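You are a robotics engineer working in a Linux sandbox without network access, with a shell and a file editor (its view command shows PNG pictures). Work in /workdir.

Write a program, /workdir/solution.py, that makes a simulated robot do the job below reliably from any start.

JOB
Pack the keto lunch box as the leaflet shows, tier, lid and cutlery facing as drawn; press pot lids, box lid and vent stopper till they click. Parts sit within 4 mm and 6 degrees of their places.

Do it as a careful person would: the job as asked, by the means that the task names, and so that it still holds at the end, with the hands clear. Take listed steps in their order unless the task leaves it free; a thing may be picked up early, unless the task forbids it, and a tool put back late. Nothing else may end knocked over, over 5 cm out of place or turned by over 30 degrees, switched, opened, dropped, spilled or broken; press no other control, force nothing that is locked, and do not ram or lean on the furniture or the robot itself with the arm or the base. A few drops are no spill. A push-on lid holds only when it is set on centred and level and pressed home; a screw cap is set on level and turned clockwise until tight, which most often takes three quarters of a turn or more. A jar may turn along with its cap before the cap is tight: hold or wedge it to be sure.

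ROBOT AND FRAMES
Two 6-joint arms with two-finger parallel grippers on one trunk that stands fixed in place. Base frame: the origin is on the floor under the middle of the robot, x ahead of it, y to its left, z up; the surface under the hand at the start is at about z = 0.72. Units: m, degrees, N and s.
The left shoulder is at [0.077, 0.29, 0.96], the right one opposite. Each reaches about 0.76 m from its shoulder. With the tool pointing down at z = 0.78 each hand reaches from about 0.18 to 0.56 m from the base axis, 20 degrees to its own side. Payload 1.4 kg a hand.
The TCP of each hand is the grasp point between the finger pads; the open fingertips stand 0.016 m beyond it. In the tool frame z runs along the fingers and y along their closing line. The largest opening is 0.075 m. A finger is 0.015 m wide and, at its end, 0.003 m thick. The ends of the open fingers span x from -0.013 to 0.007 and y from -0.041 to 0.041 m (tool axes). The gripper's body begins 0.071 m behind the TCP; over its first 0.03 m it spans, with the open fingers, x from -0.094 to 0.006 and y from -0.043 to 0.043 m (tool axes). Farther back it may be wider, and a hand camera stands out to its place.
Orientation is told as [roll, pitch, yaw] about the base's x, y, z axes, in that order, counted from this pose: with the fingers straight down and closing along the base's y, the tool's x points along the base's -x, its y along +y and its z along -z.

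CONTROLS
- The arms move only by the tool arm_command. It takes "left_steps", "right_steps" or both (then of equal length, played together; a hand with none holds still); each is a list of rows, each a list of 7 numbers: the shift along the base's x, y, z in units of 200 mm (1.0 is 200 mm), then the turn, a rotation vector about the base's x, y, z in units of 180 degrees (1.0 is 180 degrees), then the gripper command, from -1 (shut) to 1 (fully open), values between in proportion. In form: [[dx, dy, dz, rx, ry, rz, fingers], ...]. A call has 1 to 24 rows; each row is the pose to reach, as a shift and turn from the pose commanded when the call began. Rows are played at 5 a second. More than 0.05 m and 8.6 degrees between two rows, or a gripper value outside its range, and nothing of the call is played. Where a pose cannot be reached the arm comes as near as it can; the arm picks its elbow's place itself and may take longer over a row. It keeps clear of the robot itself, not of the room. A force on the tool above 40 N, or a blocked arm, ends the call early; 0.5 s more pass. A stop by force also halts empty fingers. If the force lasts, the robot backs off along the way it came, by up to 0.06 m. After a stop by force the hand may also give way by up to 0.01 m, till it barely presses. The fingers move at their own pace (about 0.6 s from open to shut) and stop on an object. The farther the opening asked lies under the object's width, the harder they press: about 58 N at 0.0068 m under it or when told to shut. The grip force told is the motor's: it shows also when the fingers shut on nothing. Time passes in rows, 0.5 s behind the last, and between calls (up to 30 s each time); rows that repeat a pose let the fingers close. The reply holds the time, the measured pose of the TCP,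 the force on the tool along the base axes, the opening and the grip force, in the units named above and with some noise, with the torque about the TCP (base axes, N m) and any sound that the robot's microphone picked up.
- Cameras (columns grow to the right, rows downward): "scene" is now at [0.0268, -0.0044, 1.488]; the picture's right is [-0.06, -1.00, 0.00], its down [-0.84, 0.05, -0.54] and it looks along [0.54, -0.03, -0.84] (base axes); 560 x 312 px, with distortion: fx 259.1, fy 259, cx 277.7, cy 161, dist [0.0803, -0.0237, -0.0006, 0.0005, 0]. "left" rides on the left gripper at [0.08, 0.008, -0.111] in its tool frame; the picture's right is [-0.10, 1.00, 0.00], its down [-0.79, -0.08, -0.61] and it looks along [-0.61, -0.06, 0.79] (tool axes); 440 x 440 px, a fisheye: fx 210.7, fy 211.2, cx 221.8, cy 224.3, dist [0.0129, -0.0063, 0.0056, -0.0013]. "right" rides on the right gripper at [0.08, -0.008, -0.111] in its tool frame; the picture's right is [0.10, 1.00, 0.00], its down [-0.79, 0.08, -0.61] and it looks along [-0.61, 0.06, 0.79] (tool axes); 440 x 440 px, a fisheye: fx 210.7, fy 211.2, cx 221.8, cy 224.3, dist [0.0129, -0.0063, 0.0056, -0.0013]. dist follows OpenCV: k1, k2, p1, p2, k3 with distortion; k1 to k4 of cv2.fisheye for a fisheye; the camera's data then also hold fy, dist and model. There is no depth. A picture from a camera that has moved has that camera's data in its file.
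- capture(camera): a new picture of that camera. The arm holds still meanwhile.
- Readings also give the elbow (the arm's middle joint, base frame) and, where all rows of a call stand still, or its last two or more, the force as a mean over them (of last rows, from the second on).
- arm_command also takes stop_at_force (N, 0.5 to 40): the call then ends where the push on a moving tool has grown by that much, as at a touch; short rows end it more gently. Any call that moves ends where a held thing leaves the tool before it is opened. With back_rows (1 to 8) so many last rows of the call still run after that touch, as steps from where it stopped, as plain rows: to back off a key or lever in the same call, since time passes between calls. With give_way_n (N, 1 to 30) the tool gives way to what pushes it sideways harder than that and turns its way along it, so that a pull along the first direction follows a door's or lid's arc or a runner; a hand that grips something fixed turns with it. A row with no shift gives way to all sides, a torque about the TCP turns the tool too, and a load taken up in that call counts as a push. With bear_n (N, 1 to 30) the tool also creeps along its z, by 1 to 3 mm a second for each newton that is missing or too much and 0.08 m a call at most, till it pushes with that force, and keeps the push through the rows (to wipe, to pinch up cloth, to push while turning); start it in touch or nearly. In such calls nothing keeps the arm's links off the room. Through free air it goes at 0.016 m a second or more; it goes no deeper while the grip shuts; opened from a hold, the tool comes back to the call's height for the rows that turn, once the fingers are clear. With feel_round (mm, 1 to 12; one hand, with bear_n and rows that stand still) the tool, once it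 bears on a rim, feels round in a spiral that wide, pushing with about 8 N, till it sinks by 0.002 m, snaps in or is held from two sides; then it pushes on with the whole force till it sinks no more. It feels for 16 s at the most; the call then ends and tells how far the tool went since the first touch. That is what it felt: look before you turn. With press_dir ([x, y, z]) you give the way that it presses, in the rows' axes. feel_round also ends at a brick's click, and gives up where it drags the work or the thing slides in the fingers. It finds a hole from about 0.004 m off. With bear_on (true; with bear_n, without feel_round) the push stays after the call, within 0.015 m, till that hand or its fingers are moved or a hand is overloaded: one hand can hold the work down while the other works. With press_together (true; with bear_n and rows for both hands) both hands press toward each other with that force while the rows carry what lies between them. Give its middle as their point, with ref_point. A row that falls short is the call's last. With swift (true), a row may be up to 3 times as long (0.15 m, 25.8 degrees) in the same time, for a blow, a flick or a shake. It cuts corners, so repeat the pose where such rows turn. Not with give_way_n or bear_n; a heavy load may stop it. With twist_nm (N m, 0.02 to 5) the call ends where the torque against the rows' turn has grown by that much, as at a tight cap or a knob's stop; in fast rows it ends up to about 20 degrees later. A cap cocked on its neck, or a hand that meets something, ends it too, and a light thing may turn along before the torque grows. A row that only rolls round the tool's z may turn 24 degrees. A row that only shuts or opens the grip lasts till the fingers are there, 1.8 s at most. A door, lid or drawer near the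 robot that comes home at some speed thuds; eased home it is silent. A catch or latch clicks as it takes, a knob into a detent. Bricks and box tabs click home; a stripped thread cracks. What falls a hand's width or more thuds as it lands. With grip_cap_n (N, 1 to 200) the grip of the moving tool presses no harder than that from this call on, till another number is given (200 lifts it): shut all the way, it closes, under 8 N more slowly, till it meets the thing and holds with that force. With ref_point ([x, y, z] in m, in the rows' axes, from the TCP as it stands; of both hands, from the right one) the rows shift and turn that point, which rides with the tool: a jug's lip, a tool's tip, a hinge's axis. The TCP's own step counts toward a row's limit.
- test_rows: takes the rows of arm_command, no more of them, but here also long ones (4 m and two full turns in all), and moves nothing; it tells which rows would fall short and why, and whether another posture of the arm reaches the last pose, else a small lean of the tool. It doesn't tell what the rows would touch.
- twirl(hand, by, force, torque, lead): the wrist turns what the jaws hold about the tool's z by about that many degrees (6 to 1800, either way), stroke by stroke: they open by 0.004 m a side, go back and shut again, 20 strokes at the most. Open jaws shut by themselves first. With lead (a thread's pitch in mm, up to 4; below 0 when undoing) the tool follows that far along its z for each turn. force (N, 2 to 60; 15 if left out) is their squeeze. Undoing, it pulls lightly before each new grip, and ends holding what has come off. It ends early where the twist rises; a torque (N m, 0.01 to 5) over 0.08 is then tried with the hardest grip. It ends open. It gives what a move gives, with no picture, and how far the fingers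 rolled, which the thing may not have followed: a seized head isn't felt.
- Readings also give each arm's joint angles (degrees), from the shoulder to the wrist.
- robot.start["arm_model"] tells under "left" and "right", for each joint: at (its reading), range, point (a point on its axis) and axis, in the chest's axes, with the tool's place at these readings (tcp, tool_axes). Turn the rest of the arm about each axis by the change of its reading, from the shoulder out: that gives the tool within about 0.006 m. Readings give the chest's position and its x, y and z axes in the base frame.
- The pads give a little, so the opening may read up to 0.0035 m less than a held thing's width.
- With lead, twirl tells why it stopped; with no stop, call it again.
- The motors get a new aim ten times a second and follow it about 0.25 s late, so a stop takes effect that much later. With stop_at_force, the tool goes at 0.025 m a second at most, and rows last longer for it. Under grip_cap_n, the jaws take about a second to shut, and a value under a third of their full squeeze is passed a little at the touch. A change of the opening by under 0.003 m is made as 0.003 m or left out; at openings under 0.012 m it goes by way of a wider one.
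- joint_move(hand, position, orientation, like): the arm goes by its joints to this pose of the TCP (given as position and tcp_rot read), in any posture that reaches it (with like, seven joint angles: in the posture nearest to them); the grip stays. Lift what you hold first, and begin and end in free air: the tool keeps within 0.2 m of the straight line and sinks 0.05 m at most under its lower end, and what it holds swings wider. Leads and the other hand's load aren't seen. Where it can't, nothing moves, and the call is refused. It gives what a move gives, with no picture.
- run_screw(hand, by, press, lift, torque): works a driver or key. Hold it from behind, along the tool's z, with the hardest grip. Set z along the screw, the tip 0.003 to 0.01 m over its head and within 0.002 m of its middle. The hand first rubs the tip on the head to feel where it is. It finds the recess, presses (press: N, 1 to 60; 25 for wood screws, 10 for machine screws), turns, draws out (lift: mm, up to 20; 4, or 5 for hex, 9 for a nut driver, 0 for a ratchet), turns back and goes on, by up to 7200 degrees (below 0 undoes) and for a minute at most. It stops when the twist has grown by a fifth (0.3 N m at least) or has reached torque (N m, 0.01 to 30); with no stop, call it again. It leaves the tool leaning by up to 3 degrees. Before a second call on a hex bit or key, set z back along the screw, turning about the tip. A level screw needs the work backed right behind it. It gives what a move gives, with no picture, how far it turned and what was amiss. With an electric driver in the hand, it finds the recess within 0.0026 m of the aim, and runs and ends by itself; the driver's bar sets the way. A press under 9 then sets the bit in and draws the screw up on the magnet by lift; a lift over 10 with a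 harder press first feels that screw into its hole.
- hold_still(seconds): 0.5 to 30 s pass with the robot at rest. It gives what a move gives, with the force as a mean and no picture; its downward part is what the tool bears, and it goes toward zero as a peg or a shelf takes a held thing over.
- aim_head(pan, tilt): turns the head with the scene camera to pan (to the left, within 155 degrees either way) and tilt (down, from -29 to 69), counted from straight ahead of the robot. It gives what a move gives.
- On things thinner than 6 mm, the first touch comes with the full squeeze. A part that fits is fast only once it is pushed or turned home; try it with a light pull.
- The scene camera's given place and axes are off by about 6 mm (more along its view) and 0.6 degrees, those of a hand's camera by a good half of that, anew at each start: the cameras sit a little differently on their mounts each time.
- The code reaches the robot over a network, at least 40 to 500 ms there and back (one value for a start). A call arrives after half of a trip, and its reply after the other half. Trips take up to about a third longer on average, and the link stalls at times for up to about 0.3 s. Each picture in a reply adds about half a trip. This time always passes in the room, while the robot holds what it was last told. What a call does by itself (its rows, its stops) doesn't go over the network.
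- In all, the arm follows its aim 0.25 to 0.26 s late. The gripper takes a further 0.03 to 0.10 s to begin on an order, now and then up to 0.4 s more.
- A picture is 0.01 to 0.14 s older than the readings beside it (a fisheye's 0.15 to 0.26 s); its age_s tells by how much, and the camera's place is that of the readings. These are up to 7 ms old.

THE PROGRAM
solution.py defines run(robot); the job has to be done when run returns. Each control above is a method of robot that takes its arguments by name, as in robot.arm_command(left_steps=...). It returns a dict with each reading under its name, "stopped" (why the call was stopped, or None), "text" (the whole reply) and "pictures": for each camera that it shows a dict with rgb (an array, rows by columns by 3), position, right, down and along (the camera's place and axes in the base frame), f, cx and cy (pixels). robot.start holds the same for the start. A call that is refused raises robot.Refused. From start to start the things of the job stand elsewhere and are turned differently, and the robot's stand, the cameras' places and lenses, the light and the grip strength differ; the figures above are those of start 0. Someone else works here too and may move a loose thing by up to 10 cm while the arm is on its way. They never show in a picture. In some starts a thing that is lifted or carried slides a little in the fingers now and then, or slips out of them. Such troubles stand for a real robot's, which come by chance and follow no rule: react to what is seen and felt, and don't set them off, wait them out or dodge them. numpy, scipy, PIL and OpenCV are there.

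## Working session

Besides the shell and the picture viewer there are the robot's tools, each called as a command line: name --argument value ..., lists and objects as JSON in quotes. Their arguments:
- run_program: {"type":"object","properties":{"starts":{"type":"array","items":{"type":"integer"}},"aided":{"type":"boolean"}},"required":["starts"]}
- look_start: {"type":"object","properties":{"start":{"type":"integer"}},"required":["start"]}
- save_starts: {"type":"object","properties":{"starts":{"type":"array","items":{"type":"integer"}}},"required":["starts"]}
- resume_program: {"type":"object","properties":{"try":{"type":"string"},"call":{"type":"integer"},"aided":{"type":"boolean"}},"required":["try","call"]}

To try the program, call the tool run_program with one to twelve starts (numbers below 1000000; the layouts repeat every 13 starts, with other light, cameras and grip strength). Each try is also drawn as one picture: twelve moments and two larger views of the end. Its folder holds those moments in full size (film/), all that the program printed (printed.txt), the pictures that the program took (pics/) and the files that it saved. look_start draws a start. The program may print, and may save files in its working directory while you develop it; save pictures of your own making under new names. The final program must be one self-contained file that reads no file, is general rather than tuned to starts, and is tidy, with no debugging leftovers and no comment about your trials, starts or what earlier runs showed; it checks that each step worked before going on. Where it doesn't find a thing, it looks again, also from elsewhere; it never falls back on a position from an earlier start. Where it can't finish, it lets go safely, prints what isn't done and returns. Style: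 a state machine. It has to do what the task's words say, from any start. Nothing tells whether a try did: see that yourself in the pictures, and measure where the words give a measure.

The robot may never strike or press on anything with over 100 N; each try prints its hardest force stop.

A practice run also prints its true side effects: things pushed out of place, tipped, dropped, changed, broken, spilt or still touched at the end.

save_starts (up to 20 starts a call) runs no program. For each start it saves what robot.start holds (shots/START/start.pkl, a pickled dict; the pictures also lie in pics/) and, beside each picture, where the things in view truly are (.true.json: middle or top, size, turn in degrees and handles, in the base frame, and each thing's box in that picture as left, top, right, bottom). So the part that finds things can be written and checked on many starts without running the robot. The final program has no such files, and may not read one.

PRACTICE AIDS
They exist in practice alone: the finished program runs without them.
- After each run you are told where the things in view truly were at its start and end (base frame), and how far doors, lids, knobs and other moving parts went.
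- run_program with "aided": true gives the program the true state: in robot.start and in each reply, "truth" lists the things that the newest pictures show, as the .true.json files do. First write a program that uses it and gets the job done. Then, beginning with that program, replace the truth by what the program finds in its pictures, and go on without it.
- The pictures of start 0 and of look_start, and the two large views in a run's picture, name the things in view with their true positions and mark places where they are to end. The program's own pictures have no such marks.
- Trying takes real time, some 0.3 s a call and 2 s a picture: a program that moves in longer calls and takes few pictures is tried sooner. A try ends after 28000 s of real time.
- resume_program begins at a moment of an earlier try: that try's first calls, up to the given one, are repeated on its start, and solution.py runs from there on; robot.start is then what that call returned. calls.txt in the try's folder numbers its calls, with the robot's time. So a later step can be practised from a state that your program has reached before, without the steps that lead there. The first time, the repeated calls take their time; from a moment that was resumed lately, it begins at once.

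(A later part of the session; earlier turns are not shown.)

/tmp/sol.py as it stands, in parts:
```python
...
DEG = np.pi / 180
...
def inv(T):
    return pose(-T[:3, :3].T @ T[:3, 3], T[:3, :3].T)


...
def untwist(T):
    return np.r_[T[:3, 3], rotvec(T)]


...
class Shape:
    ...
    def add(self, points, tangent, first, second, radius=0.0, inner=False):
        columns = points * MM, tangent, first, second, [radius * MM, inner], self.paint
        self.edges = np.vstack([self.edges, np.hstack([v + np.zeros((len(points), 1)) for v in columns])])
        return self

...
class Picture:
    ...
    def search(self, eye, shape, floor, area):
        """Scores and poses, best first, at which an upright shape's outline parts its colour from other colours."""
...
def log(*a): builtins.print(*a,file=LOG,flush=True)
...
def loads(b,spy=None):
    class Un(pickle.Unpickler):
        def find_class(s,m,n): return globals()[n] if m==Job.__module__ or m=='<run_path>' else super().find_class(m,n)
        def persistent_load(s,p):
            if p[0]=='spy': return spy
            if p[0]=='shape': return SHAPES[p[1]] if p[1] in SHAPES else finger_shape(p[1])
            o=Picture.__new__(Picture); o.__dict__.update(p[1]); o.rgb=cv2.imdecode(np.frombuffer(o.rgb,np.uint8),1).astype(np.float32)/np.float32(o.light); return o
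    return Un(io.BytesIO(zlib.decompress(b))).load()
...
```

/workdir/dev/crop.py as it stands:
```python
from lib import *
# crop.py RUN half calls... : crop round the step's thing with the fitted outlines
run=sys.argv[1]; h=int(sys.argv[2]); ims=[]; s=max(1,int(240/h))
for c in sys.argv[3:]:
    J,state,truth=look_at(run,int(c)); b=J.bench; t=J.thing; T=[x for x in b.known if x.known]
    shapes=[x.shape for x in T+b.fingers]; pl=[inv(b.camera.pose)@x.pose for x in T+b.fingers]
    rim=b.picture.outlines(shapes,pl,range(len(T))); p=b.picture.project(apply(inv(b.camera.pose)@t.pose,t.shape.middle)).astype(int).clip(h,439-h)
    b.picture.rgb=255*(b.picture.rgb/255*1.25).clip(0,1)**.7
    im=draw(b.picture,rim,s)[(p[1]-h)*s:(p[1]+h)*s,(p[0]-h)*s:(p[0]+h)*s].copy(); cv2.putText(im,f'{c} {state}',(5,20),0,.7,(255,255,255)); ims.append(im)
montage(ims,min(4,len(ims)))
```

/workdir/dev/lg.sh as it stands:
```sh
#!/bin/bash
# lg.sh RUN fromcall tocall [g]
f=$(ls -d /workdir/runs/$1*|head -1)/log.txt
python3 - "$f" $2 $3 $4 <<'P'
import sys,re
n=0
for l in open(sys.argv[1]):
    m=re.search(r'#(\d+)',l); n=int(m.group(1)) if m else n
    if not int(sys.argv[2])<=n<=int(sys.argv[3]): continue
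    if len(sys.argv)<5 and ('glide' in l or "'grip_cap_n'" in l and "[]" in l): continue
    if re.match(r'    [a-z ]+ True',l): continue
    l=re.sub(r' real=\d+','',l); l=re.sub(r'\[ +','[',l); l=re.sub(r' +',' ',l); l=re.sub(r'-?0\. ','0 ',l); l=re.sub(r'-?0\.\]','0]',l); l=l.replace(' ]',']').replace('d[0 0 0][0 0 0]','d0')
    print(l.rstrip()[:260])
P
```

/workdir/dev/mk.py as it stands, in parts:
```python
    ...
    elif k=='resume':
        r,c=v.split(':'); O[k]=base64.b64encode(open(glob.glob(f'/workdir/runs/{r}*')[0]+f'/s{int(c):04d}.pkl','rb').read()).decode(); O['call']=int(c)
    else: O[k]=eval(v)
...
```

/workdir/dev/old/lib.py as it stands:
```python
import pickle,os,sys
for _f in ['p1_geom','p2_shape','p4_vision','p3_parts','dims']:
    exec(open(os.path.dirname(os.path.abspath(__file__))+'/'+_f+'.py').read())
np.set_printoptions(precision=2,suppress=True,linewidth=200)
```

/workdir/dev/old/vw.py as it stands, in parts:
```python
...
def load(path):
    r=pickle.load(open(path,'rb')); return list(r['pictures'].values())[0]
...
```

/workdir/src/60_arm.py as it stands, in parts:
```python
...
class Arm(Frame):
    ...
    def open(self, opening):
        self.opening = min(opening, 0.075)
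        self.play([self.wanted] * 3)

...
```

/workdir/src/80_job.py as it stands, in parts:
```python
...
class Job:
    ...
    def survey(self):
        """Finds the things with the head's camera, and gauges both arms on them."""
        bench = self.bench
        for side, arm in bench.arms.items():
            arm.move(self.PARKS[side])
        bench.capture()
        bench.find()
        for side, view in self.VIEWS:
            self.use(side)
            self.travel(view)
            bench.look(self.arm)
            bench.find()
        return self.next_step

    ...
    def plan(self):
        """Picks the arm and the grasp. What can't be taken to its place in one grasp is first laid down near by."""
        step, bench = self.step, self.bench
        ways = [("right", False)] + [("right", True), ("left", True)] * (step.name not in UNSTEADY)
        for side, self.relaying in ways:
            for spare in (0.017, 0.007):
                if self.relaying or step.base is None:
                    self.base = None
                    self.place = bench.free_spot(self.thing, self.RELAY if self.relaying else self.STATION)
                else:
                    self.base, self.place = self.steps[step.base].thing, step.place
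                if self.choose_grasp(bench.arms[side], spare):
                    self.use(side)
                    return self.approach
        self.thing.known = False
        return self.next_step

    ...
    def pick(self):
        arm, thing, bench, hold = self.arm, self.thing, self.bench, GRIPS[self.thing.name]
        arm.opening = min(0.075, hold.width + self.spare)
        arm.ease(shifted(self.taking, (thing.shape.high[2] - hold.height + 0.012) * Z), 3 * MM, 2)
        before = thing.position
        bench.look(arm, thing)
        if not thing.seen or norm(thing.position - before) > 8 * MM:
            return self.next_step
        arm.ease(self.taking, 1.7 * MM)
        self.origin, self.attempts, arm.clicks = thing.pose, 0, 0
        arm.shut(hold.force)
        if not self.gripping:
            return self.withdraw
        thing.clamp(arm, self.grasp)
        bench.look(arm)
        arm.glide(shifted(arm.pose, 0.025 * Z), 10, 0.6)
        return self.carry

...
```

run_program --starts '[13,14,17,18,19,21,22,25]' --aided true

```text
start 13: the program ran to its end; ended at 1284 s after 429 calls; force stops 0; side effects: none; picture: runs/021_start13/film.png
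truly, at the start (base frame, m): upper tier middle [0.549, 0.213, 0.752], turned -5.0 degrees; dip pot middle [0.56, -0.394, 0.748], turned -90.0 degrees; hard boiled egg middle [0.56, -0.242, 0.758], turned -90.0 degrees; hard boiled egg middle [0.56, -0.318, 0.758], turned -90.0 degrees; dip pot middle [0.56, -0.47, 0.748], turned -90.0 degrees; waxed cheese round middle [0.637, -0.242, 0.737], turned -90.0 degrees; waxed cheese round middle [0.637, -0.318, 0.737], turned -90.0 degrees; almond cup middle [0.475, -0.56, 0.742], turned -90.0 degrees; lunch fork middle [0.388, 0.028, 0.739], turned -90.0 degrees; lunch spoon middle [0.388, -0.128, 0.739], turned -90.0 degrees; divider middle [0.446, 0.002, 0.758], turned -90.0 degrees; divider middle [0.486, 0.002, 0.758], turned -90.0 degrees; ice pack middle [0.475, -0.442, 0.737], turned 0.0 degrees; egg cradle middle [0.474, -0.28, 0.752], turned 0.0 degrees; olive cup middle [0.555, -0.56, 0.742], turned -90.0 degrees; blueberry cup middle [0.635, -0.56, 0.742], turned -90.0 degrees
truly, at the end (base frame, m): upper tier middle [0.549, 0.213, 0.752], turned -5.0 degrees; dip pot middle [0.359, -0.302, 0.748], turned -72.0 degrees; hard boiled egg middle [0.292, -0.383, 0.753], turned 169.0 degrees; hard boiled egg middle [0.364, -0.383, 0.753], turned -101.0 degrees; dip pot middle [0.293, -0.303, 0.744], turned -12.0 degrees; waxed cheese round middle [0.291, -0.463, 0.751], turned 156.0 degrees; waxed cheese round middle [0.364, -0.462, 0.751], turned -108.0 degrees; almond cup middle [0.475, -0.56, 0.742], turned -90.0 degrees; lunch fork middle [0.388, 0.028, 0.739], turned -90.0 degrees; lunch spoon middle [0.388, -0.128, 0.739], turned -90.0 degrees; divider middle [0.446, 0.002, 0.758], turned -90.0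 degrees; divider middle [0.486, 0.002, 0.758], turned -90.0 degrees; ice pack middle [0.327, -0.463, 0.733], turned 90.0 degrees; egg cradle middle [0.328, -0.383, 0.748], turned -90.0 degrees; olive cup middle [0.555, -0.56, 0.742], turned -90.0 degrees; blueberry cup middle [0.635, -0.56, 0.742], turned -90.0 degrees
not done: pot lid, pot lid, divider, divider, tier, almond cup, olive cup, blueberry cup, lid, stopper, spoon, fork
done 9 real 2103

start 14: the program ran to its end; ended at 290 s after 103 calls; force stops 0; side effects: none; picture: runs/021_start14/film.png
truly, at the start (base frame, m): upper tier middle [0.566, 0.215, 0.752], turned -9.0 degrees; dip pot middle [0.56, -0.394, 0.748], turned -90.0 degrees; hard boiled egg middle [0.56, -0.242, 0.758], turned -90.0 degrees; hard boiled egg middle [0.56, -0.318, 0.758], turned -90.0 degrees; dip pot middle [0.56, -0.47, 0.748], turned -90.0 degrees; waxed cheese round middle [0.637, -0.242, 0.737], turned -90.0 degrees; waxed cheese round middle [0.637, -0.318, 0.737], turned -90.0 degrees; almond cup middle [0.475, -0.56, 0.742], turned -90.0 degrees; lunch fork middle [0.388, 0.028, 0.739], turned -90.0 degrees; lunch spoon middle [0.388, -0.128, 0.739], turned -90.0 degrees; divider middle [0.446, 0.002, 0.758], turned -90.0 degrees; divider middle [0.486, 0.002, 0.758], turned -90.0 degrees; ice pack middle [0.475, -0.442, 0.737], turned 0.0 degrees; egg cradle middle [0.474, -0.28, 0.752], turned 0.0 degrees; olive cup middle [0.555, -0.56, 0.742], turned -90.0 degrees; blueberry cup middle [0.635, -0.56, 0.742], turned -90.0 degrees
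truly, at the end (base frame, m): upper tier middle [0.566, 0.215, 0.752], turned -9.0 degrees; dip pot middle [0.56, -0.394, 0.748], turned -90.0 degrees; hard boiled egg middle [0.56, -0.242, 0.758], turned -90.0 degrees; hard boiled egg middle [0.56, -0.318, 0.758], turned -90.0 degrees; dip pot middle [0.56, -0.47, 0.748], turned -90.0 degrees; waxed cheese round middle [0.637, -0.242, 0.737], turned -90.0 degrees; waxed cheese round middle [0.637, -0.318, 0.737], turned -90.0 degrees; almond cup middle [0.475, -0.56, 0.742], turned -90.0 degrees; lunch fork middle [0.388, 0.028, 0.739], turned -90.0 degrees; lunch spoon middle [0.388, -0.128, 0.739], turned -90.0 degrees; divider middle [0.446, 0.002, 0.758], turned -90.0 degrees; divider middle [0.486, 0.002, 0.758], turned -90.0 degrees; ice pack middle [0.301, -0.466, 0.733], turned 90.0 degrees; egg cradle middle [0.307, -0.384, 0.748], turned -90.0 degrees; olive cup middle [0.555, -0.56, 0.742], turned -90.0 degrees; blueberry cup middle [0.635, -0.56, 0.742], turned -90.0 degrees
not done: ice pack, pot, pot, egg, egg, cheese, cheese, pot lid, pot lid, divider, divider, tier, almond cup, olive cup, blueberry cup, lid, stopper, spoon, fork
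done 2 real 508

start 17: the program ran to its end; ended at 317 s after 104 calls; force stops 0; side effects: none; picture: runs/021_start17/film.png
truly, at the start (base frame, m): upper tier middle [0.543, 0.211, 0.752], turned -5.0 degrees; dip pot middle [0.551, -0.397, 0.748], turned -90.0 degrees; hard boiled egg middle [0.551, -0.245, 0.758], turned -90.0 degrees; hard boiled egg middle [0.551, -0.321, 0.758], turned -90.0 degrees; dip pot middle [0.551, -0.473, 0.748], turned -90.0 degrees; waxed cheese round middle [0.628, -0.245, 0.737], turned -90.0 degrees; waxed cheese round middle [0.628, -0.321, 0.737], turned -90.0 degrees; almond cup middle [0.465, -0.563, 0.742], turned -90.0 degrees; lunch fork middle [0.388, 0.028, 0.739], turned -90.0 degrees; lunch spoon middle [0.388, -0.128, 0.739], turned -90.0 degrees; divider middle [0.446, 0.002, 0.758], turned -90.0 degrees; divider middle [0.486, 0.002, 0.758], turned -90.0 degrees; ice pack middle [0.466, -0.445, 0.737], turned 0.0 degrees; egg cradle middle [0.465, -0.283, 0.752], turned 0.0 degrees; olive cup middle [0.545, -0.563, 0.742], turned -90.0 degrees; blueberry cup middle [0.625, -0.563, 0.742], turned -90.0 degrees
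truly, at the end (base frame, m): upper tier middle [0.543, 0.211, 0.752], turned -5.0 degrees; dip pot middle [0.551, -0.397, 0.748], turned -90.0 degrees; hard boiled egg middle [0.551, -0.245, 0.758], turned -90.0 degrees; hard boiled egg middle [0.551, -0.321, 0.758], turned -90.0 degrees; dip pot middle [0.551, -0.473, 0.748], turned -90.0 degrees; waxed cheese round middle [0.628, -0.245, 0.737], turned -90.0 degrees; waxed cheese round middle [0.628, -0.321, 0.737], turned -90.0 degrees; almond cup middle [0.465, -0.563, 0.742], turned -90.0 degrees; lunch fork middle [0.388, 0.028, 0.739], turned -90.0 degrees; lunch spoon middle [0.388, -0.128, 0.739], turned -90.0 degrees; divider middle [0.446, 0.002, 0.758], turned -90.0 degrees; divider middle [0.486, 0.002, 0.758], turned -90.0 degrees; ice pack middle [0.33, -0.447, 0.733], turned 89.0 degrees; egg cradle middle [0.335, -0.365, 0.748], turned -90.0 degrees; olive cup middle [0.545, -0.563, 0.742], turned -90.0 degrees; blueberry cup middle [0.625, -0.563, 0.742], turned -90.0 degrees
not done: ice pack, pot, pot, egg, egg, cheese, cheese, pot lid, pot lid, divider, divider, tier, almond cup, olive cup, blueberry cup, lid, stopper, spoon, fork
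done 2 real 543

start 18: the program ran to its end; ended at 1723 s after 503 calls; force stops 0; side effects: none; picture: runs/021_start18/film.png
truly, at the start (base frame, m): upper tier middle [0.579, 0.209, 0.752], turned 4.0 degrees; dip pot middle [0.56, -0.394, 0.748], turned -90.0 degrees; hard boiled egg middle [0.56, -0.242, 0.758], turned -90.0 degrees; hard boiled egg middle [0.56, -0.318, 0.758], turned -90.0 degrees; dip pot middle [0.56, -0.47, 0.748], turned -90.0 degrees; waxed cheese round middle [0.637, -0.242, 0.737], turned -90.0 degrees; waxed cheese round middle [0.637, -0.318, 0.737], turned -90.0 degrees; almond cup middle [0.475, -0.56, 0.742], turned -90.0 degrees; lunch fork middle [0.388, 0.028, 0.739], turned -90.0 degrees; lunch spoon middle [0.388, -0.128, 0.739], turned -90.0 degrees; divider middle [0.446, 0.002, 0.758], turned -90.0 degrees; divider middle [0.486, 0.002, 0.758], turned -90.0 degrees; ice pack middle [0.475, -0.442, 0.737], turned 0.0 degrees; egg cradle middle [0.474, -0.28, 0.752], turned 0.0 degrees; olive cup middle [0.555, -0.56, 0.742], turned -90.0 degrees; blueberry cup middle [0.635, -0.56, 0.742], turned -90.0 degrees
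truly, at the end (base frame, m): upper tier middle [0.579, 0.209, 0.752], turned 4.0 degrees; dip pot middle [0.56, -0.394, 0.748], turned -90.0 degrees; hard boiled egg middle [0.56, -0.242, 0.758], turned -90.0 degrees; hard boiled egg middle [0.56, -0.318, 0.758], turned -90.0 degrees; dip pot middle [0.56, -0.47, 0.748], turned -90.0 degrees; waxed cheese round middle [0.637, -0.242, 0.737], turned -90.0 degrees; waxed cheese round middle [0.637, -0.318, 0.737], turned -90.0 degrees; almond cup middle [0.475, -0.56, 0.742], turned -90.0 degrees; lunch fork middle [0.388, 0.028, 0.739], turned -90.0 degrees; lunch spoon middle [0.388, -0.128, 0.739], turned -90.0 degrees; divider middle [0.446, 0.002, 0.758], turned -90.0 degrees; divider middle [0.486, 0.002, 0.758], turned -90.0 degrees; ice pack middle [0.363, -0.442, 0.774], turned 38.0 degrees; egg cradle middle [0.346, -0.361, 0.748], turned -95.0 degrees; olive cup middle [0.555, -0.56, 0.742], turned -90.0 degrees; blueberry cup middle [0.635, -0.56, 0.742], turned -90.0 degrees
not done: ice pack, pot, pot, egg, egg, cheese, cheese, pot lid, pot lid, divider, divider, tier, almond cup, olive cup, blueberry cup, lid, stopper, spoon, fork
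done 2 real 3313

start 19: the program ran to its end; ended at 1941 s after 599 calls; force stops 0; side effects: none; picture: runs/021_start19/film.png
truly, at the start (base frame, m): upper tier middle [0.52, 0.214, 0.752], turned -7.0 degrees; dip pot middle [0.552, -0.399, 0.748], turned -91.0 degrees; hard boiled egg middle [0.556, -0.247, 0.758], turned -91.0 degrees; hard boiled egg middle [0.554, -0.323, 0.758], turned -91.0 degrees; dip pot middle [0.551, -0.475, 0.748], turned -91.0 degrees; waxed cheese round middle [0.633, -0.249, 0.737], turned -91.0 degrees; waxed cheese round middle [0.631, -0.325, 0.737], turned -91.0 degrees; almond cup middle [0.463, -0.563, 0.742], turned -91.0 degrees; lunch fork middle [0.388, 0.028, 0.739], turned -90.0 degrees; lunch spoon middle [0.388, -0.128, 0.739], turned -90.0 degrees; divider middle [0.446, 0.002, 0.758], turned -90.0 degrees; divider middle [0.486, 0.002, 0.758], turned -90.0 degrees; ice pack middle [0.466, -0.445, 0.737], turned -1.0 degrees; egg cradle middle [0.469, -0.283, 0.752], turned -1.0 degrees; olive cup middle [0.543, -0.565, 0.742], turned -91.0 degrees; blueberry cup middle [0.623, -0.567, 0.742], turned -91.0 degrees
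truly, at the end (base frame, m): upper tier middle [0.52, 0.214, 0.752], turned -7.0 degrees; dip pot middle [0.37, -0.293, 0.744], turned -89.0 degrees; hard boiled egg middle [0.299, -0.374, 0.753], turned -168.0 degrees; hard boiled egg middle [0.37, -0.373, 0.753], turned -96.0 degrees; dip pot middle [0.299, -0.293, 0.744], turned 143.0 degrees; waxed cheese round middle [0.3, -0.454, 0.751], turned 166.0 degrees; waxed cheese round middle [0.372, -0.454, 0.751], turned -110.0 degrees; almond cup middle [0.463, -0.563, 0.742], turned -91.0 degrees; lunch fork middle [0.388, 0.028, 0.739], turned -90.0 degrees; lunch spoon middle [0.388, -0.128, 0.739], turned -90.0 degrees; divider middle [0.446, 0.002, 0.758], turned -90.0 degrees; divider middle [0.486, 0.002, 0.758], turned -90.0 degrees; ice pack middle [0.336, -0.454, 0.733], turned 90.0 degrees; egg cradle middle [0.335, -0.374, 0.748], turned -90.0 degrees; olive cup middle [0.543, -0.565, 0.742], turned -91.0 degrees; blueberry cup middle [0.623, -0.567, 0.742], turned -91.0 degrees
not done: pot lid, pot lid, divider, divider, tier, almond cup, olive cup, blueberry cup, lid, stopper, spoon, fork
done 9 real 3380

start 21: the program ran to its end; ended at 962 s after 356 calls; force stops 0; side effects: none; picture: runs/021_start21/film.png
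truly, at the start (base frame, m): upper tier middle [0.54, 0.2, 0.752], turned -1.0 degrees; dip pot middle [0.527, -0.401, 0.748], turned -87.0 degrees; hard boiled egg middle [0.518, -0.25, 0.758], turned -87.0 degrees; hard boiled egg middle [0.522, -0.325, 0.758], turned -87.0 degrees; dip pot middle [0.532, -0.477, 0.748], turned -87.0 degrees; waxed cheese round middle [0.595, -0.245, 0.737], turned -87.0 degrees; waxed cheese round middle [0.599, -0.321, 0.737], turned -87.0 degrees; almond cup middle [0.452, -0.572, 0.742], turned -87.0 degrees; lunch fork middle [0.388, 0.028, 0.739], turned -90.0 degrees; lunch spoon middle [0.388, -0.128, 0.739], turned -90.0 degrees; divider middle [0.446, 0.002, 0.758], turned -90.0 degrees; divider middle [0.486, 0.002, 0.758], turned -90.0 degrees; ice pack middle [0.445, -0.454, 0.737], turned 3.0 degrees; egg cradle middle [0.434, -0.293, 0.752], turned 3.0 degrees; olive cup middle [0.532, -0.567, 0.742], turned -87.0 degrees; blueberry cup middle [0.612, -0.562, 0.742], turned -87.0 degrees
truly, at the end (base frame, m): upper tier middle [0.54, 0.2, 0.752], turned -1.0 degrees; dip pot middle [0.334, -0.302, 0.744], turned -69.0 degrees; hard boiled egg middle [0.269, -0.384, 0.753], turned 167.0 degrees; hard boiled egg middle [0.342, -0.383, 0.753], turned -74.0 degrees; dip pot middle [0.264, -0.303, 0.744], turned -21.0 degrees; waxed cheese round middle [0.287, -0.46, 0.751], turned 44.0 degrees; waxed cheese round middle [0.336, -0.465, 0.751], turned -81.0 degrees; almond cup middle [0.452, -0.572, 0.742], turned -87.0 degrees; lunch fork middle [0.388, 0.028, 0.739], turned -90.0 degrees; lunch spoon middle [0.388, -0.128, 0.739], turned -90.0 degrees; divider middle [0.446, 0.002, 0.758], turned -90.0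 degrees; divider middle [0.486, 0.002, 0.758], turned -90.0 degrees; ice pack middle [0.298, -0.465, 0.733], turned 90.0 degrees; egg cradle middle [0.306, -0.384, 0.748], turned -90.0 degrees; olive cup middle [0.532, -0.567, 0.742], turned -87.0 degrees; blueberry cup middle [0.612, -0.562, 0.742], turned -87.0 degrees
not done: cheese, pot lid, pot lid, divider, divider, tier, almond cup, olive cup, blueberry cup, lid, stopper, spoon, fork
done 8 real 1492

start 22: the program ran to its end; ended at 1612 s after 532 calls; force stops 0; side effects: none; picture: runs/021_start22/film.png
truly, at the start (base frame, m): upper tier middle [0.56, 0.199, 0.752], turned 1.0 degrees; dip pot middle [0.543, -0.402, 0.748], turned -90.0 degrees; hard boiled egg middle [0.544, -0.25, 0.758], turned -90.0 degrees; hard boiled egg middle [0.543, -0.326, 0.758], turned -90.0 degrees; dip pot middle [0.543, -0.478, 0.748], turned -90.0 degrees; waxed cheese round middle [0.621, -0.251, 0.737], turned -90.0 degrees; waxed cheese round middle [0.62, -0.327, 0.737], turned -90.0 degrees; almond cup middle [0.458, -0.568, 0.742], turned -90.0 degrees; lunch fork middle [0.388, 0.028, 0.739], turned -90.0 degrees; lunch spoon middle [0.388, -0.128, 0.739], turned -90.0 degrees; divider middle [0.446, 0.002, 0.758], turned -90.0 degrees; divider middle [0.486, 0.002, 0.758], turned -90.0 degrees; ice pack middle [0.458, -0.45, 0.737], turned 0.0 degrees; egg cradle middle [0.457, -0.288, 0.752], turned 0.0 degrees; olive cup middle [0.538, -0.568, 0.742], turned -90.0 degrees; blueberry cup middle [0.618, -0.569, 0.742], turned -90.0 degrees
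truly, at the end (base frame, m): upper tier middle [0.56, 0.199, 0.752], turned 1.0 degrees; dip pot middle [0.357, -0.296, 0.744], turned -70.0 degrees; hard boiled egg middle [0.288, -0.379, 0.753], turned 177.0 degrees; hard boiled egg middle [0.36, -0.376, 0.753], turned -96.0 degrees; dip pot middle [0.287, -0.298, 0.744], turned -12.0 degrees; waxed cheese round middle [0.287, -0.459, 0.751], turned 168.0 degrees; waxed cheese round middle [0.36, -0.456, 0.751], turned -84.0 degrees; almond cup middle [0.458, -0.568, 0.742], turned -90.0 degrees; lunch fork middle [0.388, 0.028, 0.739], turned -90.0 degrees; lunch spoon middle [0.388, -0.128, 0.739], turned -90.0 degrees; divider middle [0.446, 0.002, 0.758], turned -90.0 degrees; divider middle [0.486, 0.002, 0.758], turned -90.0 degrees; ice pack middle [0.322, -0.457, 0.733], turned 91.0 degrees; egg cradle middle [0.325, -0.378, 0.748], turned -90.0 degrees; olive cup middle [0.538, -0.568, 0.742], turned -90.0 degrees; blueberry cup middle [0.618, -0.569, 0.742], turned -90.0 degrees
not done: pot lid, pot lid, divider, divider, tier, almond cup, olive cup, blueberry cup, lid, stopper, spoon, fork
done 9 real 2763

start 25: the program ran to its end; ended at 1638 s after 564 calls; force stops 0; side effects: none; picture: runs/021_start25/film.png
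truly, at the start (base frame, m): upper tier middle [0.55, 0.204, 0.752], turned -1.0 degrees; dip pot middle [0.566, -0.401, 0.748], turned -91.0 degrees; hard boiled egg middle [0.569, -0.249, 0.758], turned -91.0 degrees; hard boiled egg middle [0.567, -0.325, 0.758], turned -91.0 degrees; dip pot middle [0.564, -0.477, 0.748], turned -91.0 degrees; waxed cheese round middle [0.646, -0.251, 0.737], turned -91.0 degrees; waxed cheese round middle [0.644, -0.327, 0.737], turned -91.0 degrees; almond cup middle [0.478, -0.565, 0.742], turned -91.0 degrees; lunch fork middle [0.388, 0.028, 0.739], turned -90.0 degrees; lunch spoon middle [0.388, -0.128, 0.739], turned -90.0 degrees; divider middle [0.446, 0.002, 0.758], turned -90.0 degrees; divider middle [0.486, 0.002, 0.758], turned -90.0 degrees; ice pack middle [0.48, -0.447, 0.737], turned -1.0 degrees; egg cradle middle [0.482, -0.285, 0.752], turned -1.0 degrees; olive cup middle [0.558, -0.567, 0.742], turned -91.0 degrees; blueberry cup middle [0.638, -0.568, 0.742], turned -91.0 degrees
truly, at the end (base frame, m): upper tier middle [0.55, 0.204, 0.752], turned -1.0 degrees; dip pot middle [0.37, -0.298, 0.744], turned 78.0 degrees; hard boiled egg middle [0.3, -0.379, 0.753], turned -78.0 degrees; hard boiled egg middle [0.372, -0.378, 0.753], turned -101.0 degrees; dip pot middle [0.3, -0.298, 0.744], turned 23.0 degrees; waxed cheese round middle [0.301, -0.459, 0.751], turned 166.0 degrees; waxed cheese round middle [0.371, -0.459, 0.751], turned -110.0 degrees; almond cup middle [0.478, -0.565, 0.742], turned -91.0 degrees; lunch fork middle [0.388, 0.028, 0.739], turned -90.0 degrees; lunch spoon middle [0.388, -0.128, 0.739], turned -90.0 degrees; divider middle [0.446, 0.002, 0.758], turned -90.0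 degrees; divider middle [0.486, 0.002, 0.758], turned -90.0 degrees; ice pack middle [0.336, -0.459, 0.733], turned 90.0 degrees; egg cradle middle [0.336, -0.379, 0.748], turned -89.0 degrees; olive cup middle [0.558, -0.567, 0.742], turned -91.0 degrees; blueberry cup middle [0.638, -0.568, 0.742], turned -91.0 degrees
not done: pot lid, pot lid, divider, divider, tier, almond cup, olive cup, blueberry cup, lid, stopper, spoon, fork
done 9 real 2883
```

```bash
cd /workdir && cat > dev/sm.py <<'E'
# sm.py RUN... : one line per placing
import sys,glob,re
for r in sys.argv[1:]:
  for d in sorted(glob.glob(f'/workdir/runs/{r}*')):
    out=[]; cur=''
    for l in open(d+'/log.txt'):
        m=re.match(r'(\w+) (\d+) (.*?) ?#(\d+)',l)
        if m:
            s=m[1]
            if s=='next_step':
                if cur: out.append(cur)
                cur=f'{m[2]}#{m[4]}:'
            else: cur+={'plan':'','approach':'a','pick':'p','carry':'c','align':'A','lower':'L','press':'P','release':'r','check':'k','seek':'S','recover':'!','lost':'?','withdraw':'w','survey':''}.get(s,' '+s)
        elif 'rub #' in l: cur+='~'
        elif 'heard' in l: cur+='('+re.search(r"heard: ([^'\"]*)",l)[1]+')'
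        elif 'Traceback' in l: cur+='CRASH'
    print(d.split('/')[-1],' '.join(o.replace('apcALrk','.') for o in out+[cur]))
E
python3 dev/sm.py 021; dev/lg.sh 021_start14 60 110 | cut -c1-230
```

```text
021_start13 0#15:. 1#38:. 2#63:. 3#93:. 4#123:. 5#150:. 6#178:. 7#204:. 8#232:. 9#261:. 9#283:apcAL~P(snap)rk 9#319:apcALPrk 9#357:apc!?w 9#372:S 9#386:S 9#400:S 9#414:S 9#428: finish park
021_start14 0#15:. 1#39:. 2#68:. 2#96: 2#96:S 2#98: 2#98:S 2#100: 2#100:S 2#102: 2#102: finish park
021_start17 0#15:. 1#41:. 2#65:. 2#97: 2#97:S 2#99: 2#99:S 2#101: 2#101:S 2#103: 2#103: finish park
021_start18 0#15:. 1#40:. 2#64:apc!?w 2#83:S 2#85: 2#85:S 2#87:ap 2#91:apcA?cALrk 2#122:apcA?cALrk 2#155:apcAL~AL~AL~AL~r!cAL~r!cAL~r!cAL~r!cAL~r!cAL~r!cAL~r!cAL~r!cAL~r!cAL~r!cAL~r!cAL~r! finish put_back let_go park
021_start19 0#15:. 1#41:. 2#65:. 3#94:. 4#121:. 5#149:. 6#176:. 7#208:. 8#237:. 9#265:. 9#288:apcALP(snap)rk 9#325:apcALPrk 9#366:apcAL~Prk 9#407:apcAL~AL~AL~Prk 9#468:apcAL~AL~AL~AL~rk 9#525:apcALPrk 9#562:apcALPrk 9#598: finish park
021_start21 0#15:. 1#38:. 2#64:. 3#94:. 4#121:. 5#146:. 6#174:. 7#201:. 8#231:apcAL~rk 8#272: 8#272:S 8#285:S 8#299:S 8#313:S 8#327:S 8#341:S 8#355: finish park
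021_start22 0#15:. 1#39:. 2#63:. 3#94:. 4#120:. 5#146:. 6#175:. 7#202:. 8#230:. 9#257:. 9#279:apcALP(snap)rk 9#312:apcALPrk 9#348:apcALPrk 9#384:apcALPrk 9#419:apcALPrk 9#457:apcALPrk 9#496:apcALPrk 9#531: finish park
021_start25 0#15:. 1#41:. 2#67:. 3#95:. 4#124:. 5#152:. 6#178:. 7#207:. 8#236:. 9#269:. 9#294:apcAL~Prk 9#331:apcALP(snap)rk 9#363:apcALPrk 9#400:apcALPrk 9#435:apcAL~AL~Prk 9#489:apcALPrk 9#524:apcALPrk 9#563: finish park
 look #61 cam[0.1 0.7 -0.2] | box 56 0.80 d[0.1 0.1 0][0 0 0] | cradle 93 0.87 d0 | err[30.7 6.9 0.2] tilt 0.3/0 | off[-1. 1. -1.4][0.1 0.1 0] lift -1.2 Fz 0.6 w 5.2
release 1 cradle #61 t=188
check 1 cradle #65 t=197
 look #66 cam[0.4 0.8 -0.2] | box 124 0.87 d[0.1 0 0.1][0 0 0] | cradle 121 0.78 d[-0.9 0.2 -0.6][0.3 0.1 0.2] | err[30.8 6.7 1.2] tilt 0.4/0 | off[-1. 1.1 -0.6][0.3 0.1 0.2] lift -0.2 Fz -1.1 w 16.1
 look #68 cam[0.1 0.7 -0.1] | box 122 0.90 d[0 -0.3 0.1][0 0 0] | cradle 121 0.68 d[0 0 -0.4][0.2 -0.1 0.1] | err[30.5 6.8 0.9] tilt 0.5/0 | off[-1. 1.1 -0.9][0.5 0 0.3] lift -0.4 Fz -0.4 w 16.1
 truth [0.307, -0.384, 0.748] [0.724, 0.772] -90.0 0
next_step 2 cradle #68 t=200
plan 2 ice pack #68 t=200
 grasp right lean 8 yaw -90 -> 0 [508. -436.8 750.9] [337.2 -458.2 748.9]
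approach 2 ice pack #68 t=200
 look #70 cam[0 -0.1 -0.5] | ice pack 92 0.91 d[2.1 -0.3 0][0 0 -0.2] | err[30.9 6.1 -0.3] tilt 0.2/0
pick 2 ice pack #70 t=204
 look #72 cam[0.5 1.8 -0.9] | ice pack 61 0.86 d[-0.3 1.1 0][-0.1 0 0.2] | err[31.3 5. -0.3] tilt 0.3/0
 look #76 cam[0.3 0.3 -0.5] | err[31.2 4.4 -0.3] tilt 0.5/0
carry 2 ice pack #77 t=228
 look #79 cam[-0.2 -0.1 -0.4] | ice pack 46 0.80 d0 | err[31.1 5.4 -0.3] tilt 2.3/2 | off[-25. 162.9 82.3][-2.4 -0.8 -89.7] lift 82.7 Fz -3.6 w 49.4
 look #81 cam[-0.2 1.2 -0.5] | box 161 0.74 d[0.1 -0.1 -0.1][0 0 0] | ice pack 46 0.78 d[0 0.1 0][0 0 0] | err[34.7 7.1 -0.2] tilt 10.2/10 | off[-1.3 -1.3 94.6][-1. -10.2 -0.5] lift 91.2 Fz -1.8 w 49.4
align 2 ice pack #82 t=241
 look #84 cam[0 0.2 -0.1] | box 106 0.88 d[0.4 0.3 -0.2][0.1 -0.9 0] | ice pack 26 0.79 d0 | err[35.1 6.3 -1.5] tilt 10.7/10 | off[1.7 -0.9 13.3][0.1 -10 -0.2] lift 9.0 Fz -0.1 w 49.4
lower 2 ice pack #84 t=246
 look #87 cam[-0.3 -0.1 -0.1] | box 110 0.89 d[-0.1 0.1 0][0.1 0 0] | ice pack 25 0.76 d0 | err[35.4 6.2 -1.4] tilt 12.5/12 | off[1. -0.9 3.5][-0.3 -11.7 0] lift -0.7 Fz -1.9 w 49.4
release 2 ice pack #87 t=258
check 2 ice pack #91 t=267
 look #92 cam[-0.5 0.3 -0.5] | box 154 0.76 d[-0.4 -0.8 0.1][-0.1 0.2 0] | ice pack 45 0.84 d[-0.6 -1.2 -1.3][-0.5 2.9 -0.1] | err[33.1 7.2 0.8] tilt 2.4/0 | off[0 -2.5 -1.3][-0.5 2.9 -0.2] lift 0.5 Fz -3.8 w 57.2
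 look #94 cam[-0.3 0.4 -0.3] | box 87 0.90 d[0.4 0.2 0.2][0 0.1 -0.1] | ice pack 49 0.78 d[0.9 -0.7 0.6][0.2 0.3 -0.1] | err[32.4 5.8 1.4] tilt 2.7/0 | off[0.9 -3.2 -0.8][-0.4 3.1 -0.3] lift 0.9 Fz 0.9 w 57.2
 look #96 cam[-0.5 -0.6 -0.3] | box 121 0.91 d[0.1 -0.1 0.1][0 0 0.1] | ice pack 55 0.72 d[-5. -1.5 -0.3][-0.5 -1.5 0.1] | err[31. 11. 1.4] tilt 1.5/0 | off[-4.2 -4.6 -0.8][-0.9 1.6 -0.2] lift 0.8 Fz -0.8 w 57.2
 truth [0.301, -0.466, 0.733] [0.724, 0.742] 90.0 0
next_step 2 ice pack #96 t=278
plan 2 ice pack #96 t=278
 grasp right lean 7 yaw -0 -> 0 [332.8 -455.3 748.6] [310.6 40 743.2]
next_step 2 ice pack #96 t=278
seek 2 ice pack #96 t=278
 look #98 cam
next_step 2 ice pack #98 t=282
plan 2 ice pack #98 t=282
 grasp right lean 8 yaw -179 -> 0 [328.9 -456.8 749.2] [310.6 40 743.2]
next_step 2 ice pack #98 t=282
seek 2 ice pack #98 t=282
 look #100 cam
next_step 2 ice pack #100 t=285
plan 2 ice pack #100 t=285
 grasp right lean 8 yaw -178 -> 0 [348.5 -460.7 747.6] [310.6 40 743.2]
next_step 2 ice pack #100 t=285
seek 2 ice pack #100 t=285
 look #102 cam
next_step 2 ice pack #102 t=288
plan 2 ice pack #102 t=288
 grasp right lean 8 yaw -180 -> 0 [348.3 -459.3 748.1] [310.6 40 743.2]
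next_step 2 ice pack #102 t=288
finish 2 ice pack #102 t=288
park 2 ice pack #102 t=288
```

```bash
cd /workdir && for s in 13 14 17 18 19 21 22 25; do grep -E "^    (cradle|tier|spoon|almond)" runs/021_start$s/log.txt | tr -s ' ' | awk '{printf "%s |", $0}' | sed 's/True \[[^]]*\]//g'; echo; done; cd dev; cat > t24.py <<'E'
from lib import *
for s in (13,14,17,18,19,21,22,25):
    f=sorted(glob.glob(f'/workdir/runs/021_start{s}/l*.pkl'))
    for c in (f[5],f[20]):
        J,state,truth=loads(open(c,'rb').read()); b=J.bench
        for h in ('right',):
            a=b.arms[h]; e=a.errors; print(s,c[-8:-4],h,'stand',e[:3]*1e3,e[3:6]/DEG,'off',e[6:12]/DEG,'cam',untwist(inv(a.mount)@a.camera.local)[:3]*1e3,'head',b.head.position*1e3)
E
python3 t24.py; head -12 ../runs/021_start14/log.txt | cut -c1-200
```

```text
 tier  -4.7 [ 4.6 7.8 -0.1] | cradle  0.1 [ 5.7 6.5 -0. ] | spoon  -89.9 [ 5. 7.5 -0.3] | almond cup  0.0 [ 5.9 4.5 -0.4] |
 tier  -8.7 [27. 10.6 -0.1] | cradle  0.4 [30.8 8.6 -0.1] | spoon  -89.7 [28.8 9.3 -0.4] | almond cup  -0.0 [32.4 4.6 -0.4] |
 tier  -5.5 [ 4. -8.6 -0.1] | cradle  -0.3 [ 1.5 -11.2 -0. ] | spoon  -90.3 [ 1.9 -8.8 -0.4] | almond cup  0.0 [ 0.3 -13.9 -0.4] |
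 tier  4.9 [-4. 8.7 -0.3] | cradle  0.5 [-0.2 6.1 -0.1] | spoon  -89.4 [-2.3 6.6 -0.3] | almond cup  0.0 [ 2.5 2.5 -0.4] |
 tier  -7.3 [ 2.7 -2.6 -0.1] | cradle  -1.7 [-0.3 -3.6 -0. ] | spoon  -90.3 [-0.2 -2.1 -0.4] | almond cup  -0.0 [-1.6 -7.7 -0.5] |
 tier  -1.8 [ 1.6 5.9 -0.3] | cradle  3.0 [-1.7 4.4 0.2] | spoon  -90.4 [-0.6 5.8 -0.4] | almond cup  -0.0 [-5.4 -0.4 -0.4] |
 tier  0.9 [ 6.4 1.1 -0.2] | cradle  -0.2 [ 5.5 -0.5 -0.1] | spoon  -90.1 [ 4.7 1.6 -0.4] | almond cup  -0.0 [ 3.9 -5.4 -0.4] |
 tier  -1.3 [ 6. -0.8 -0.1] | cradle  -1.4 [ 2.8 -2. -0.1] | spoon  -90.4 [ 2.8 -0.2 -0.3] | almond cup  0.0 [-0.3 -4.8 -0.4] |
13 0015 right stand [-3.37  4.74 -3.82] [-0.52 -0.64 -0.01] off [-0.59  0.23 -0.38 -1.02 -2.12 -0.37] cam [-0.76 -0.63  2.5 ] head [  23.98   14.31 1496.18]
13 0056 right stand [ 0.3   4.95 -2.25] [-0.24 -0.72 -0.01] off [-0.53  0.01 -0.36 -0.98 -1.92 -0.47] cam [-0.92 -0.57  2.11] head [  24.23   15.5  1496.09]
14 0015 right stand [15.17  4.83 -1.04] [-0.56 -0.67 -0.01] off [-0.32  1.15 -1.9  -0.64 -2.14 -0.29] cam [-2.32  0.1  -8.81] head [  34.7     2.91 1487.53]
14 0059 right stand [24.11  6.04 -4.43] [-0.68 -1.04 -0.01] off [-0.63  0.56 -0.85 -0.12 -2.67 -0.93] cam [ -1.29  -0.22 -10.43] head [  34.31    2.6  1487.94]
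17 0015 right stand [10.26 -0.33  0.93] [-1.07 -0.65 -0.01] off [-0.33  0.88  0.31  2.51  1.36 -3.93] cam [-0.32  0.47  5.29] head [  22.98    8.23 1494.23]
17 0058 right stand [18.46 -4.08 -5.23] [-0.49 -1.18  0.  ] off [ 0.15  0.62 -0.21  4.27  1.85 -3.92] cam [0.62 0.19 5.44] head [  24.17   10.78 1494.64]
18 0015 right stand [-3.27  5.65 -1.81] [-0.62 -0.52  0.01] off [ 0.51  0.11  0.08 -0.39  1.43  1.88] cam [ 1.41 -3.3   4.58] head [  28.34   21.29 1489.87]
18 0057 right stand [-1.72  5.32 -1.9 ] [-0.49 -0.56  0.01] off [ 0.72  0.2  -0.08 -0.07  1.49  1.97] cam [ 1.38 -3.44  4.22] head [  28.32   22.11 1489.53]
19 0015 right stand [-1.93  1.4  -1.31] [-0.82 -0.75 -0.03] off [-1.31  0.44  0.08  0.58 -1.55  0.69] cam [-0.36  0.86 -1.14] head [  31.17   -5.18 1482.73]
19 0058 right stand [ 2.22 -1.83 -3.48] [-0.27 -0.55 -0.02] off [-0.86 -0.02 -0.5   1.55 -1.11  0.97] cam [-0.23  0.88 -1.53] head [  31.54   -2.81 1483.43]
21 0015 right stand [-3.78  8.05 -3.97] [-0.65 -0.55 -0.01] off [-0.67 -0.17  0.23 -0.13  0.59  3.59] cam [3.25 0.58 0.39] head [  32.25   18.05 1488.96]
21 0057 right stand [-1.32  5.73 -1.35] [-0.27 -0.66 -0.01] off [-0.42 -0.14  0.5  -0.21  0.8   3.49] cam [3.52 0.29 0.46] head [  32.74   19.61 1488.96]
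22 0015 right stand [13.21  1.98  2.38] [-1.04 -0.65 -0.02] off [-0.9   0.99  0.15  2.51 -1.51  4.36] cam [-1.37  3.97 -2.95] head [  30.64   13.57 1477.14]
22 0056 right stand [22.34 -2.79 -2.95] [-0.32 -1.23 -0.01] off [-0.42  0.79  0.17  3.79 -0.92  4.78] cam [-0.96  3.71 -3.67] head [  31.86   15.32 1477.16]
25 0015 right stand [-8.2   1.81 -4.91] [-0.52 -0.74 -0.02] off [-0.85 -0.06 -0.15 -1.38 -0.95 -1.54] cam [ 0.44 -3.01 -4.13] head [  25.54   -5.42 1489.57]
25 0060 right stand [-7.18  3.49 -2.59] [-0.55 -0.59 -0.02] off [-0.95 -0.1  -0.31 -1.54 -1.19 -1.39] cam [ 0.2  -2.73 -5.57] head [  25.37   -3.34 1489.88]
survey 0  #0 t=0 real=0
  look #6 cam[28.   7.6 -2.7]
  look #8 cam[ 0.6 10.  -2.5]
  look #11 cam[24.3  5.   3.1]
  look #13 cam[ 6.2 -2.5 -1.1]
  look #15 cam[ 2.1 -2.9 -1.2]
    box True [634.5 -40.2 755.9] -89.6 
    tier True [593.  225.6 751.9] -8.7 [27.  10.6 -0.1]
    lid True [622.3 411.7 741.7] -8.9 
    divider True [474.5  12.7 757.6] 90.2 [-11.5  10.7  -0.4]
    divider True [514.6  12.4 757.7] 90.3 [28.6 10.4 -0.3]
    cradle True [ 504.8 -271.4  751.9] 0.4 [30.8  8.6 -0.1]
```

```bash
cd /workdir/dev && python3 crop.py 021_start14 160 76 79 81 84 87 92 94 96; python3 -c "
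import cv2; a=cv2.imread('/workdir/v/a.png'); print(a.shape)"
```

```text
(640, 1280, 3)
```

View /workdir/v/a.png

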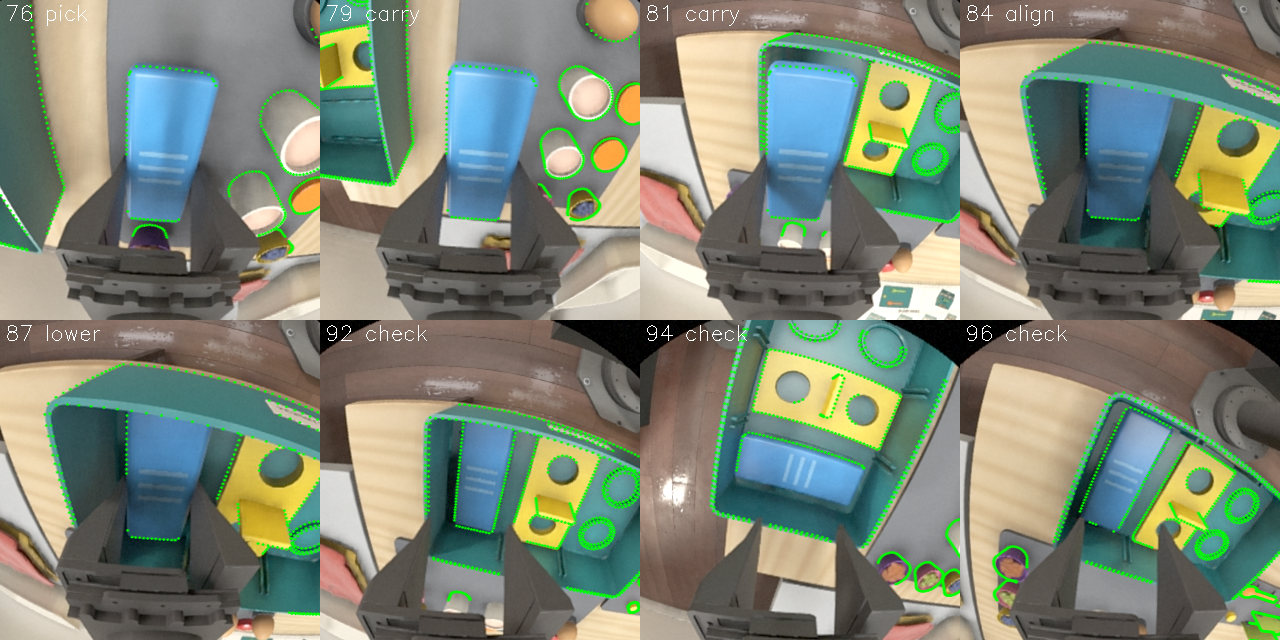

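```bash
cd /workdir && python3 - <<'E'
import json,glob
seen=set()
for f in glob.glob('shots/0/pics/*.true.json'):
    for t in json.load(open(f))['things']:
        if t['name'] not in seen: seen.add(t['name']); print({k:v for k,v in t.items() if k not in('box','centre')})
E
for s in 13 17 18 19 21 22 25; do grep -E "^    ice pack" runs/021_start$s/log.txt | tr -s ' '| sed 's/True \[[^]]*\]//g' | tr '\n' ' '; dev/lg.sh 021_start$s 60 98 | grep "ice pack.*err" | sed 's/.*look \(#[0-9]*\).*err\(\[[^]]*\]\).*/\1\2/' | head -10 | tr '\n' ' '; echo; done
```

```text
{'name': 'upper tier', 'size': [0.246, 0.156, 0.048], 'yaw': -5.0, 'tilt': 0, 'foot_top_z': [0.728, 0.776]}
{'name': 'dip pot', 'size': [0.044, 0.044, 0.04], 'yaw': -90.0, 'tilt': 0, 'foot_top_z': [0.728, 0.768]}
{'name': 'hard boiled egg', 'size': [0.043, 0.043, 0.056], 'yaw': -90.0, 'tilt': 0, 'foot_top_z': [0.73, 0.786]}
{'name': 'waxed cheese round', 'size': [0.044, 0.044, 0.019], 'yaw': -90.0, 'tilt': 0, 'foot_top_z': [0.728, 0.747]}
{'name': 'almond cup', 'size': [0.052, 0.052, 0.028], 'yaw': -90.0, 'tilt': 0, 'foot_top_z': [0.728, 0.756]}
{'name': 'lunch fork', 'size': [0.13, 0.024, 0.008], 'yaw': -90.0, 'tilt': 0, 'foot_top_z': [0.735, 0.743]}
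{'name': 'lunch spoon', 'size': [0.13, 0.029, 0.008], 'yaw': -90.0, 'tilt': 0, 'foot_top_z': [0.735, 0.743]}
{'name': 'divider', 'size': [0.148, 0.003, 0.06], 'yaw': -90.0, 'tilt': 3, 'foot_top_z': [0.728, 0.788]}
{'name': 'ice pack', 'size': [0.05, 0.135, 0.018], 'yaw': 0.0, 'tilt': 0, 'foot_top_z': [0.728, 0.746]}
{'name': 'egg cradle', 'size': [0.066, 0.136, 0.048], 'yaw': 0.0, 'tilt': 0, 'foot_top_z': [0.728, 0.776]}
{'name': 'olive cup', 'size': [0.052, 0.052, 0.028], 'yaw': -90.0, 'tilt': 0, 'foot_top_z': [0.728, 0.756]}
{'name': 'blueberry cup', 'size': [0.052, 0.052, 0.028], 'yaw': -90.0, 'tilt': 0, 'foot_top_z': [0.728, 0.756]}
 ice pack  179.8 [ 5.4 3.8 -0. ] #65[7.2 4.2 -0.2] #67[7.2 4. -0.3] #73[6.4 2.7 -0.6] #75[6.8 6. 0.3] #81[7. 5.5 0.2] #84[7. 5.2 0] #89[6.8 5.3 -0.2] #91[7.6 1. 0.6] #93[6.7 4.7 1.7] 
 ice pack  179.4 [ 0.1 -14.2 0.1] #67[1.5 -14.1 -0.3] #69[1.5 -14. -0.2] #75[1.4 -13.9 0.1] #77[3.5 -11.1 0.6] #83[4.2 -11.4 0.1] #85[4.1 -11. -0.5] #88[3.8 -10.4 -0.5] #93[2.5 -11.6 0.2] #95[1.5 -16.1 1.] #97[0.6 -7.8 2.5] 
 ice pack  -179.8 [0.8 3.1 0. ] #66[2.5 2.5 -0.4] #69[2.4 2.6 -0.3] #76[1.6 3.3 0.5] #89[-0.6 3.1 -37.1] #91[-0.6 3.1 -37.2] #93[-0.7 3.1 -36.3] #95[-0.4 -0.1 -36.3] 
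 ice pack  176.7 [-2.1 -6.2 0.1] #67[-1.8 -6.3 -0.3] #69[-1.7 -5.9 -0.2] #75[-1.7 -5.3 -0.1] #77[-1.1 -4.3 0.5] #82[-1.2 -4.2 0.1] #85[-1.8 -4.4 -0.1] #90[-1.4 -4.6 0] #92[-1.3 -7.8 0.9] #94[-2.3 -5.4 1.1] 
 ice pack  -178.1 [-3.7 1.1 0.1] #66[-3.9 0.7 -0.4] #68[-3.7 0.9 -0.3] #74[-3.5 1.3 0.1] #76[-3.5 3.4 0.6] #82[-4. 2.5 -0.2] #85[-3.8 3.4 0.4] #90[-3.6 2.8 1.5] #92[-4.3 -0.2 1.8] #94[-4. 6.5 1.8] 
 ice pack  179.7 [ 4.6 -3.6 0.1] #65[6.8 -4. -0.3] #67[5.3 -4.6 -0.3] #74[5.1 -4.2 0.6] #76[8.2 -1.4 1.2] #82[7.5 -1.5 0.5] #85[8. -1.3 0.2] #90[6.9 -1.2 0.7] #92[5. -5.8 2.6] #94[4.5 -1.7 1.9] 
 ice pack  171.9 [ 3.5 -5.8 -0. ] #69[0.7 -4.4 -0.8] #71[1.1 -3.9 -0.6] #77[1. -2.3 0.1] #79[1.9 -1. 0.6] #83[1.9 -1.7 -0.4] #86[1.5 -1.1 -0.3] #91[1.5 -0.7 -0.4] #93[1.4 -5.3 0.9] #95[0.4 -1.9 0.3] 
```

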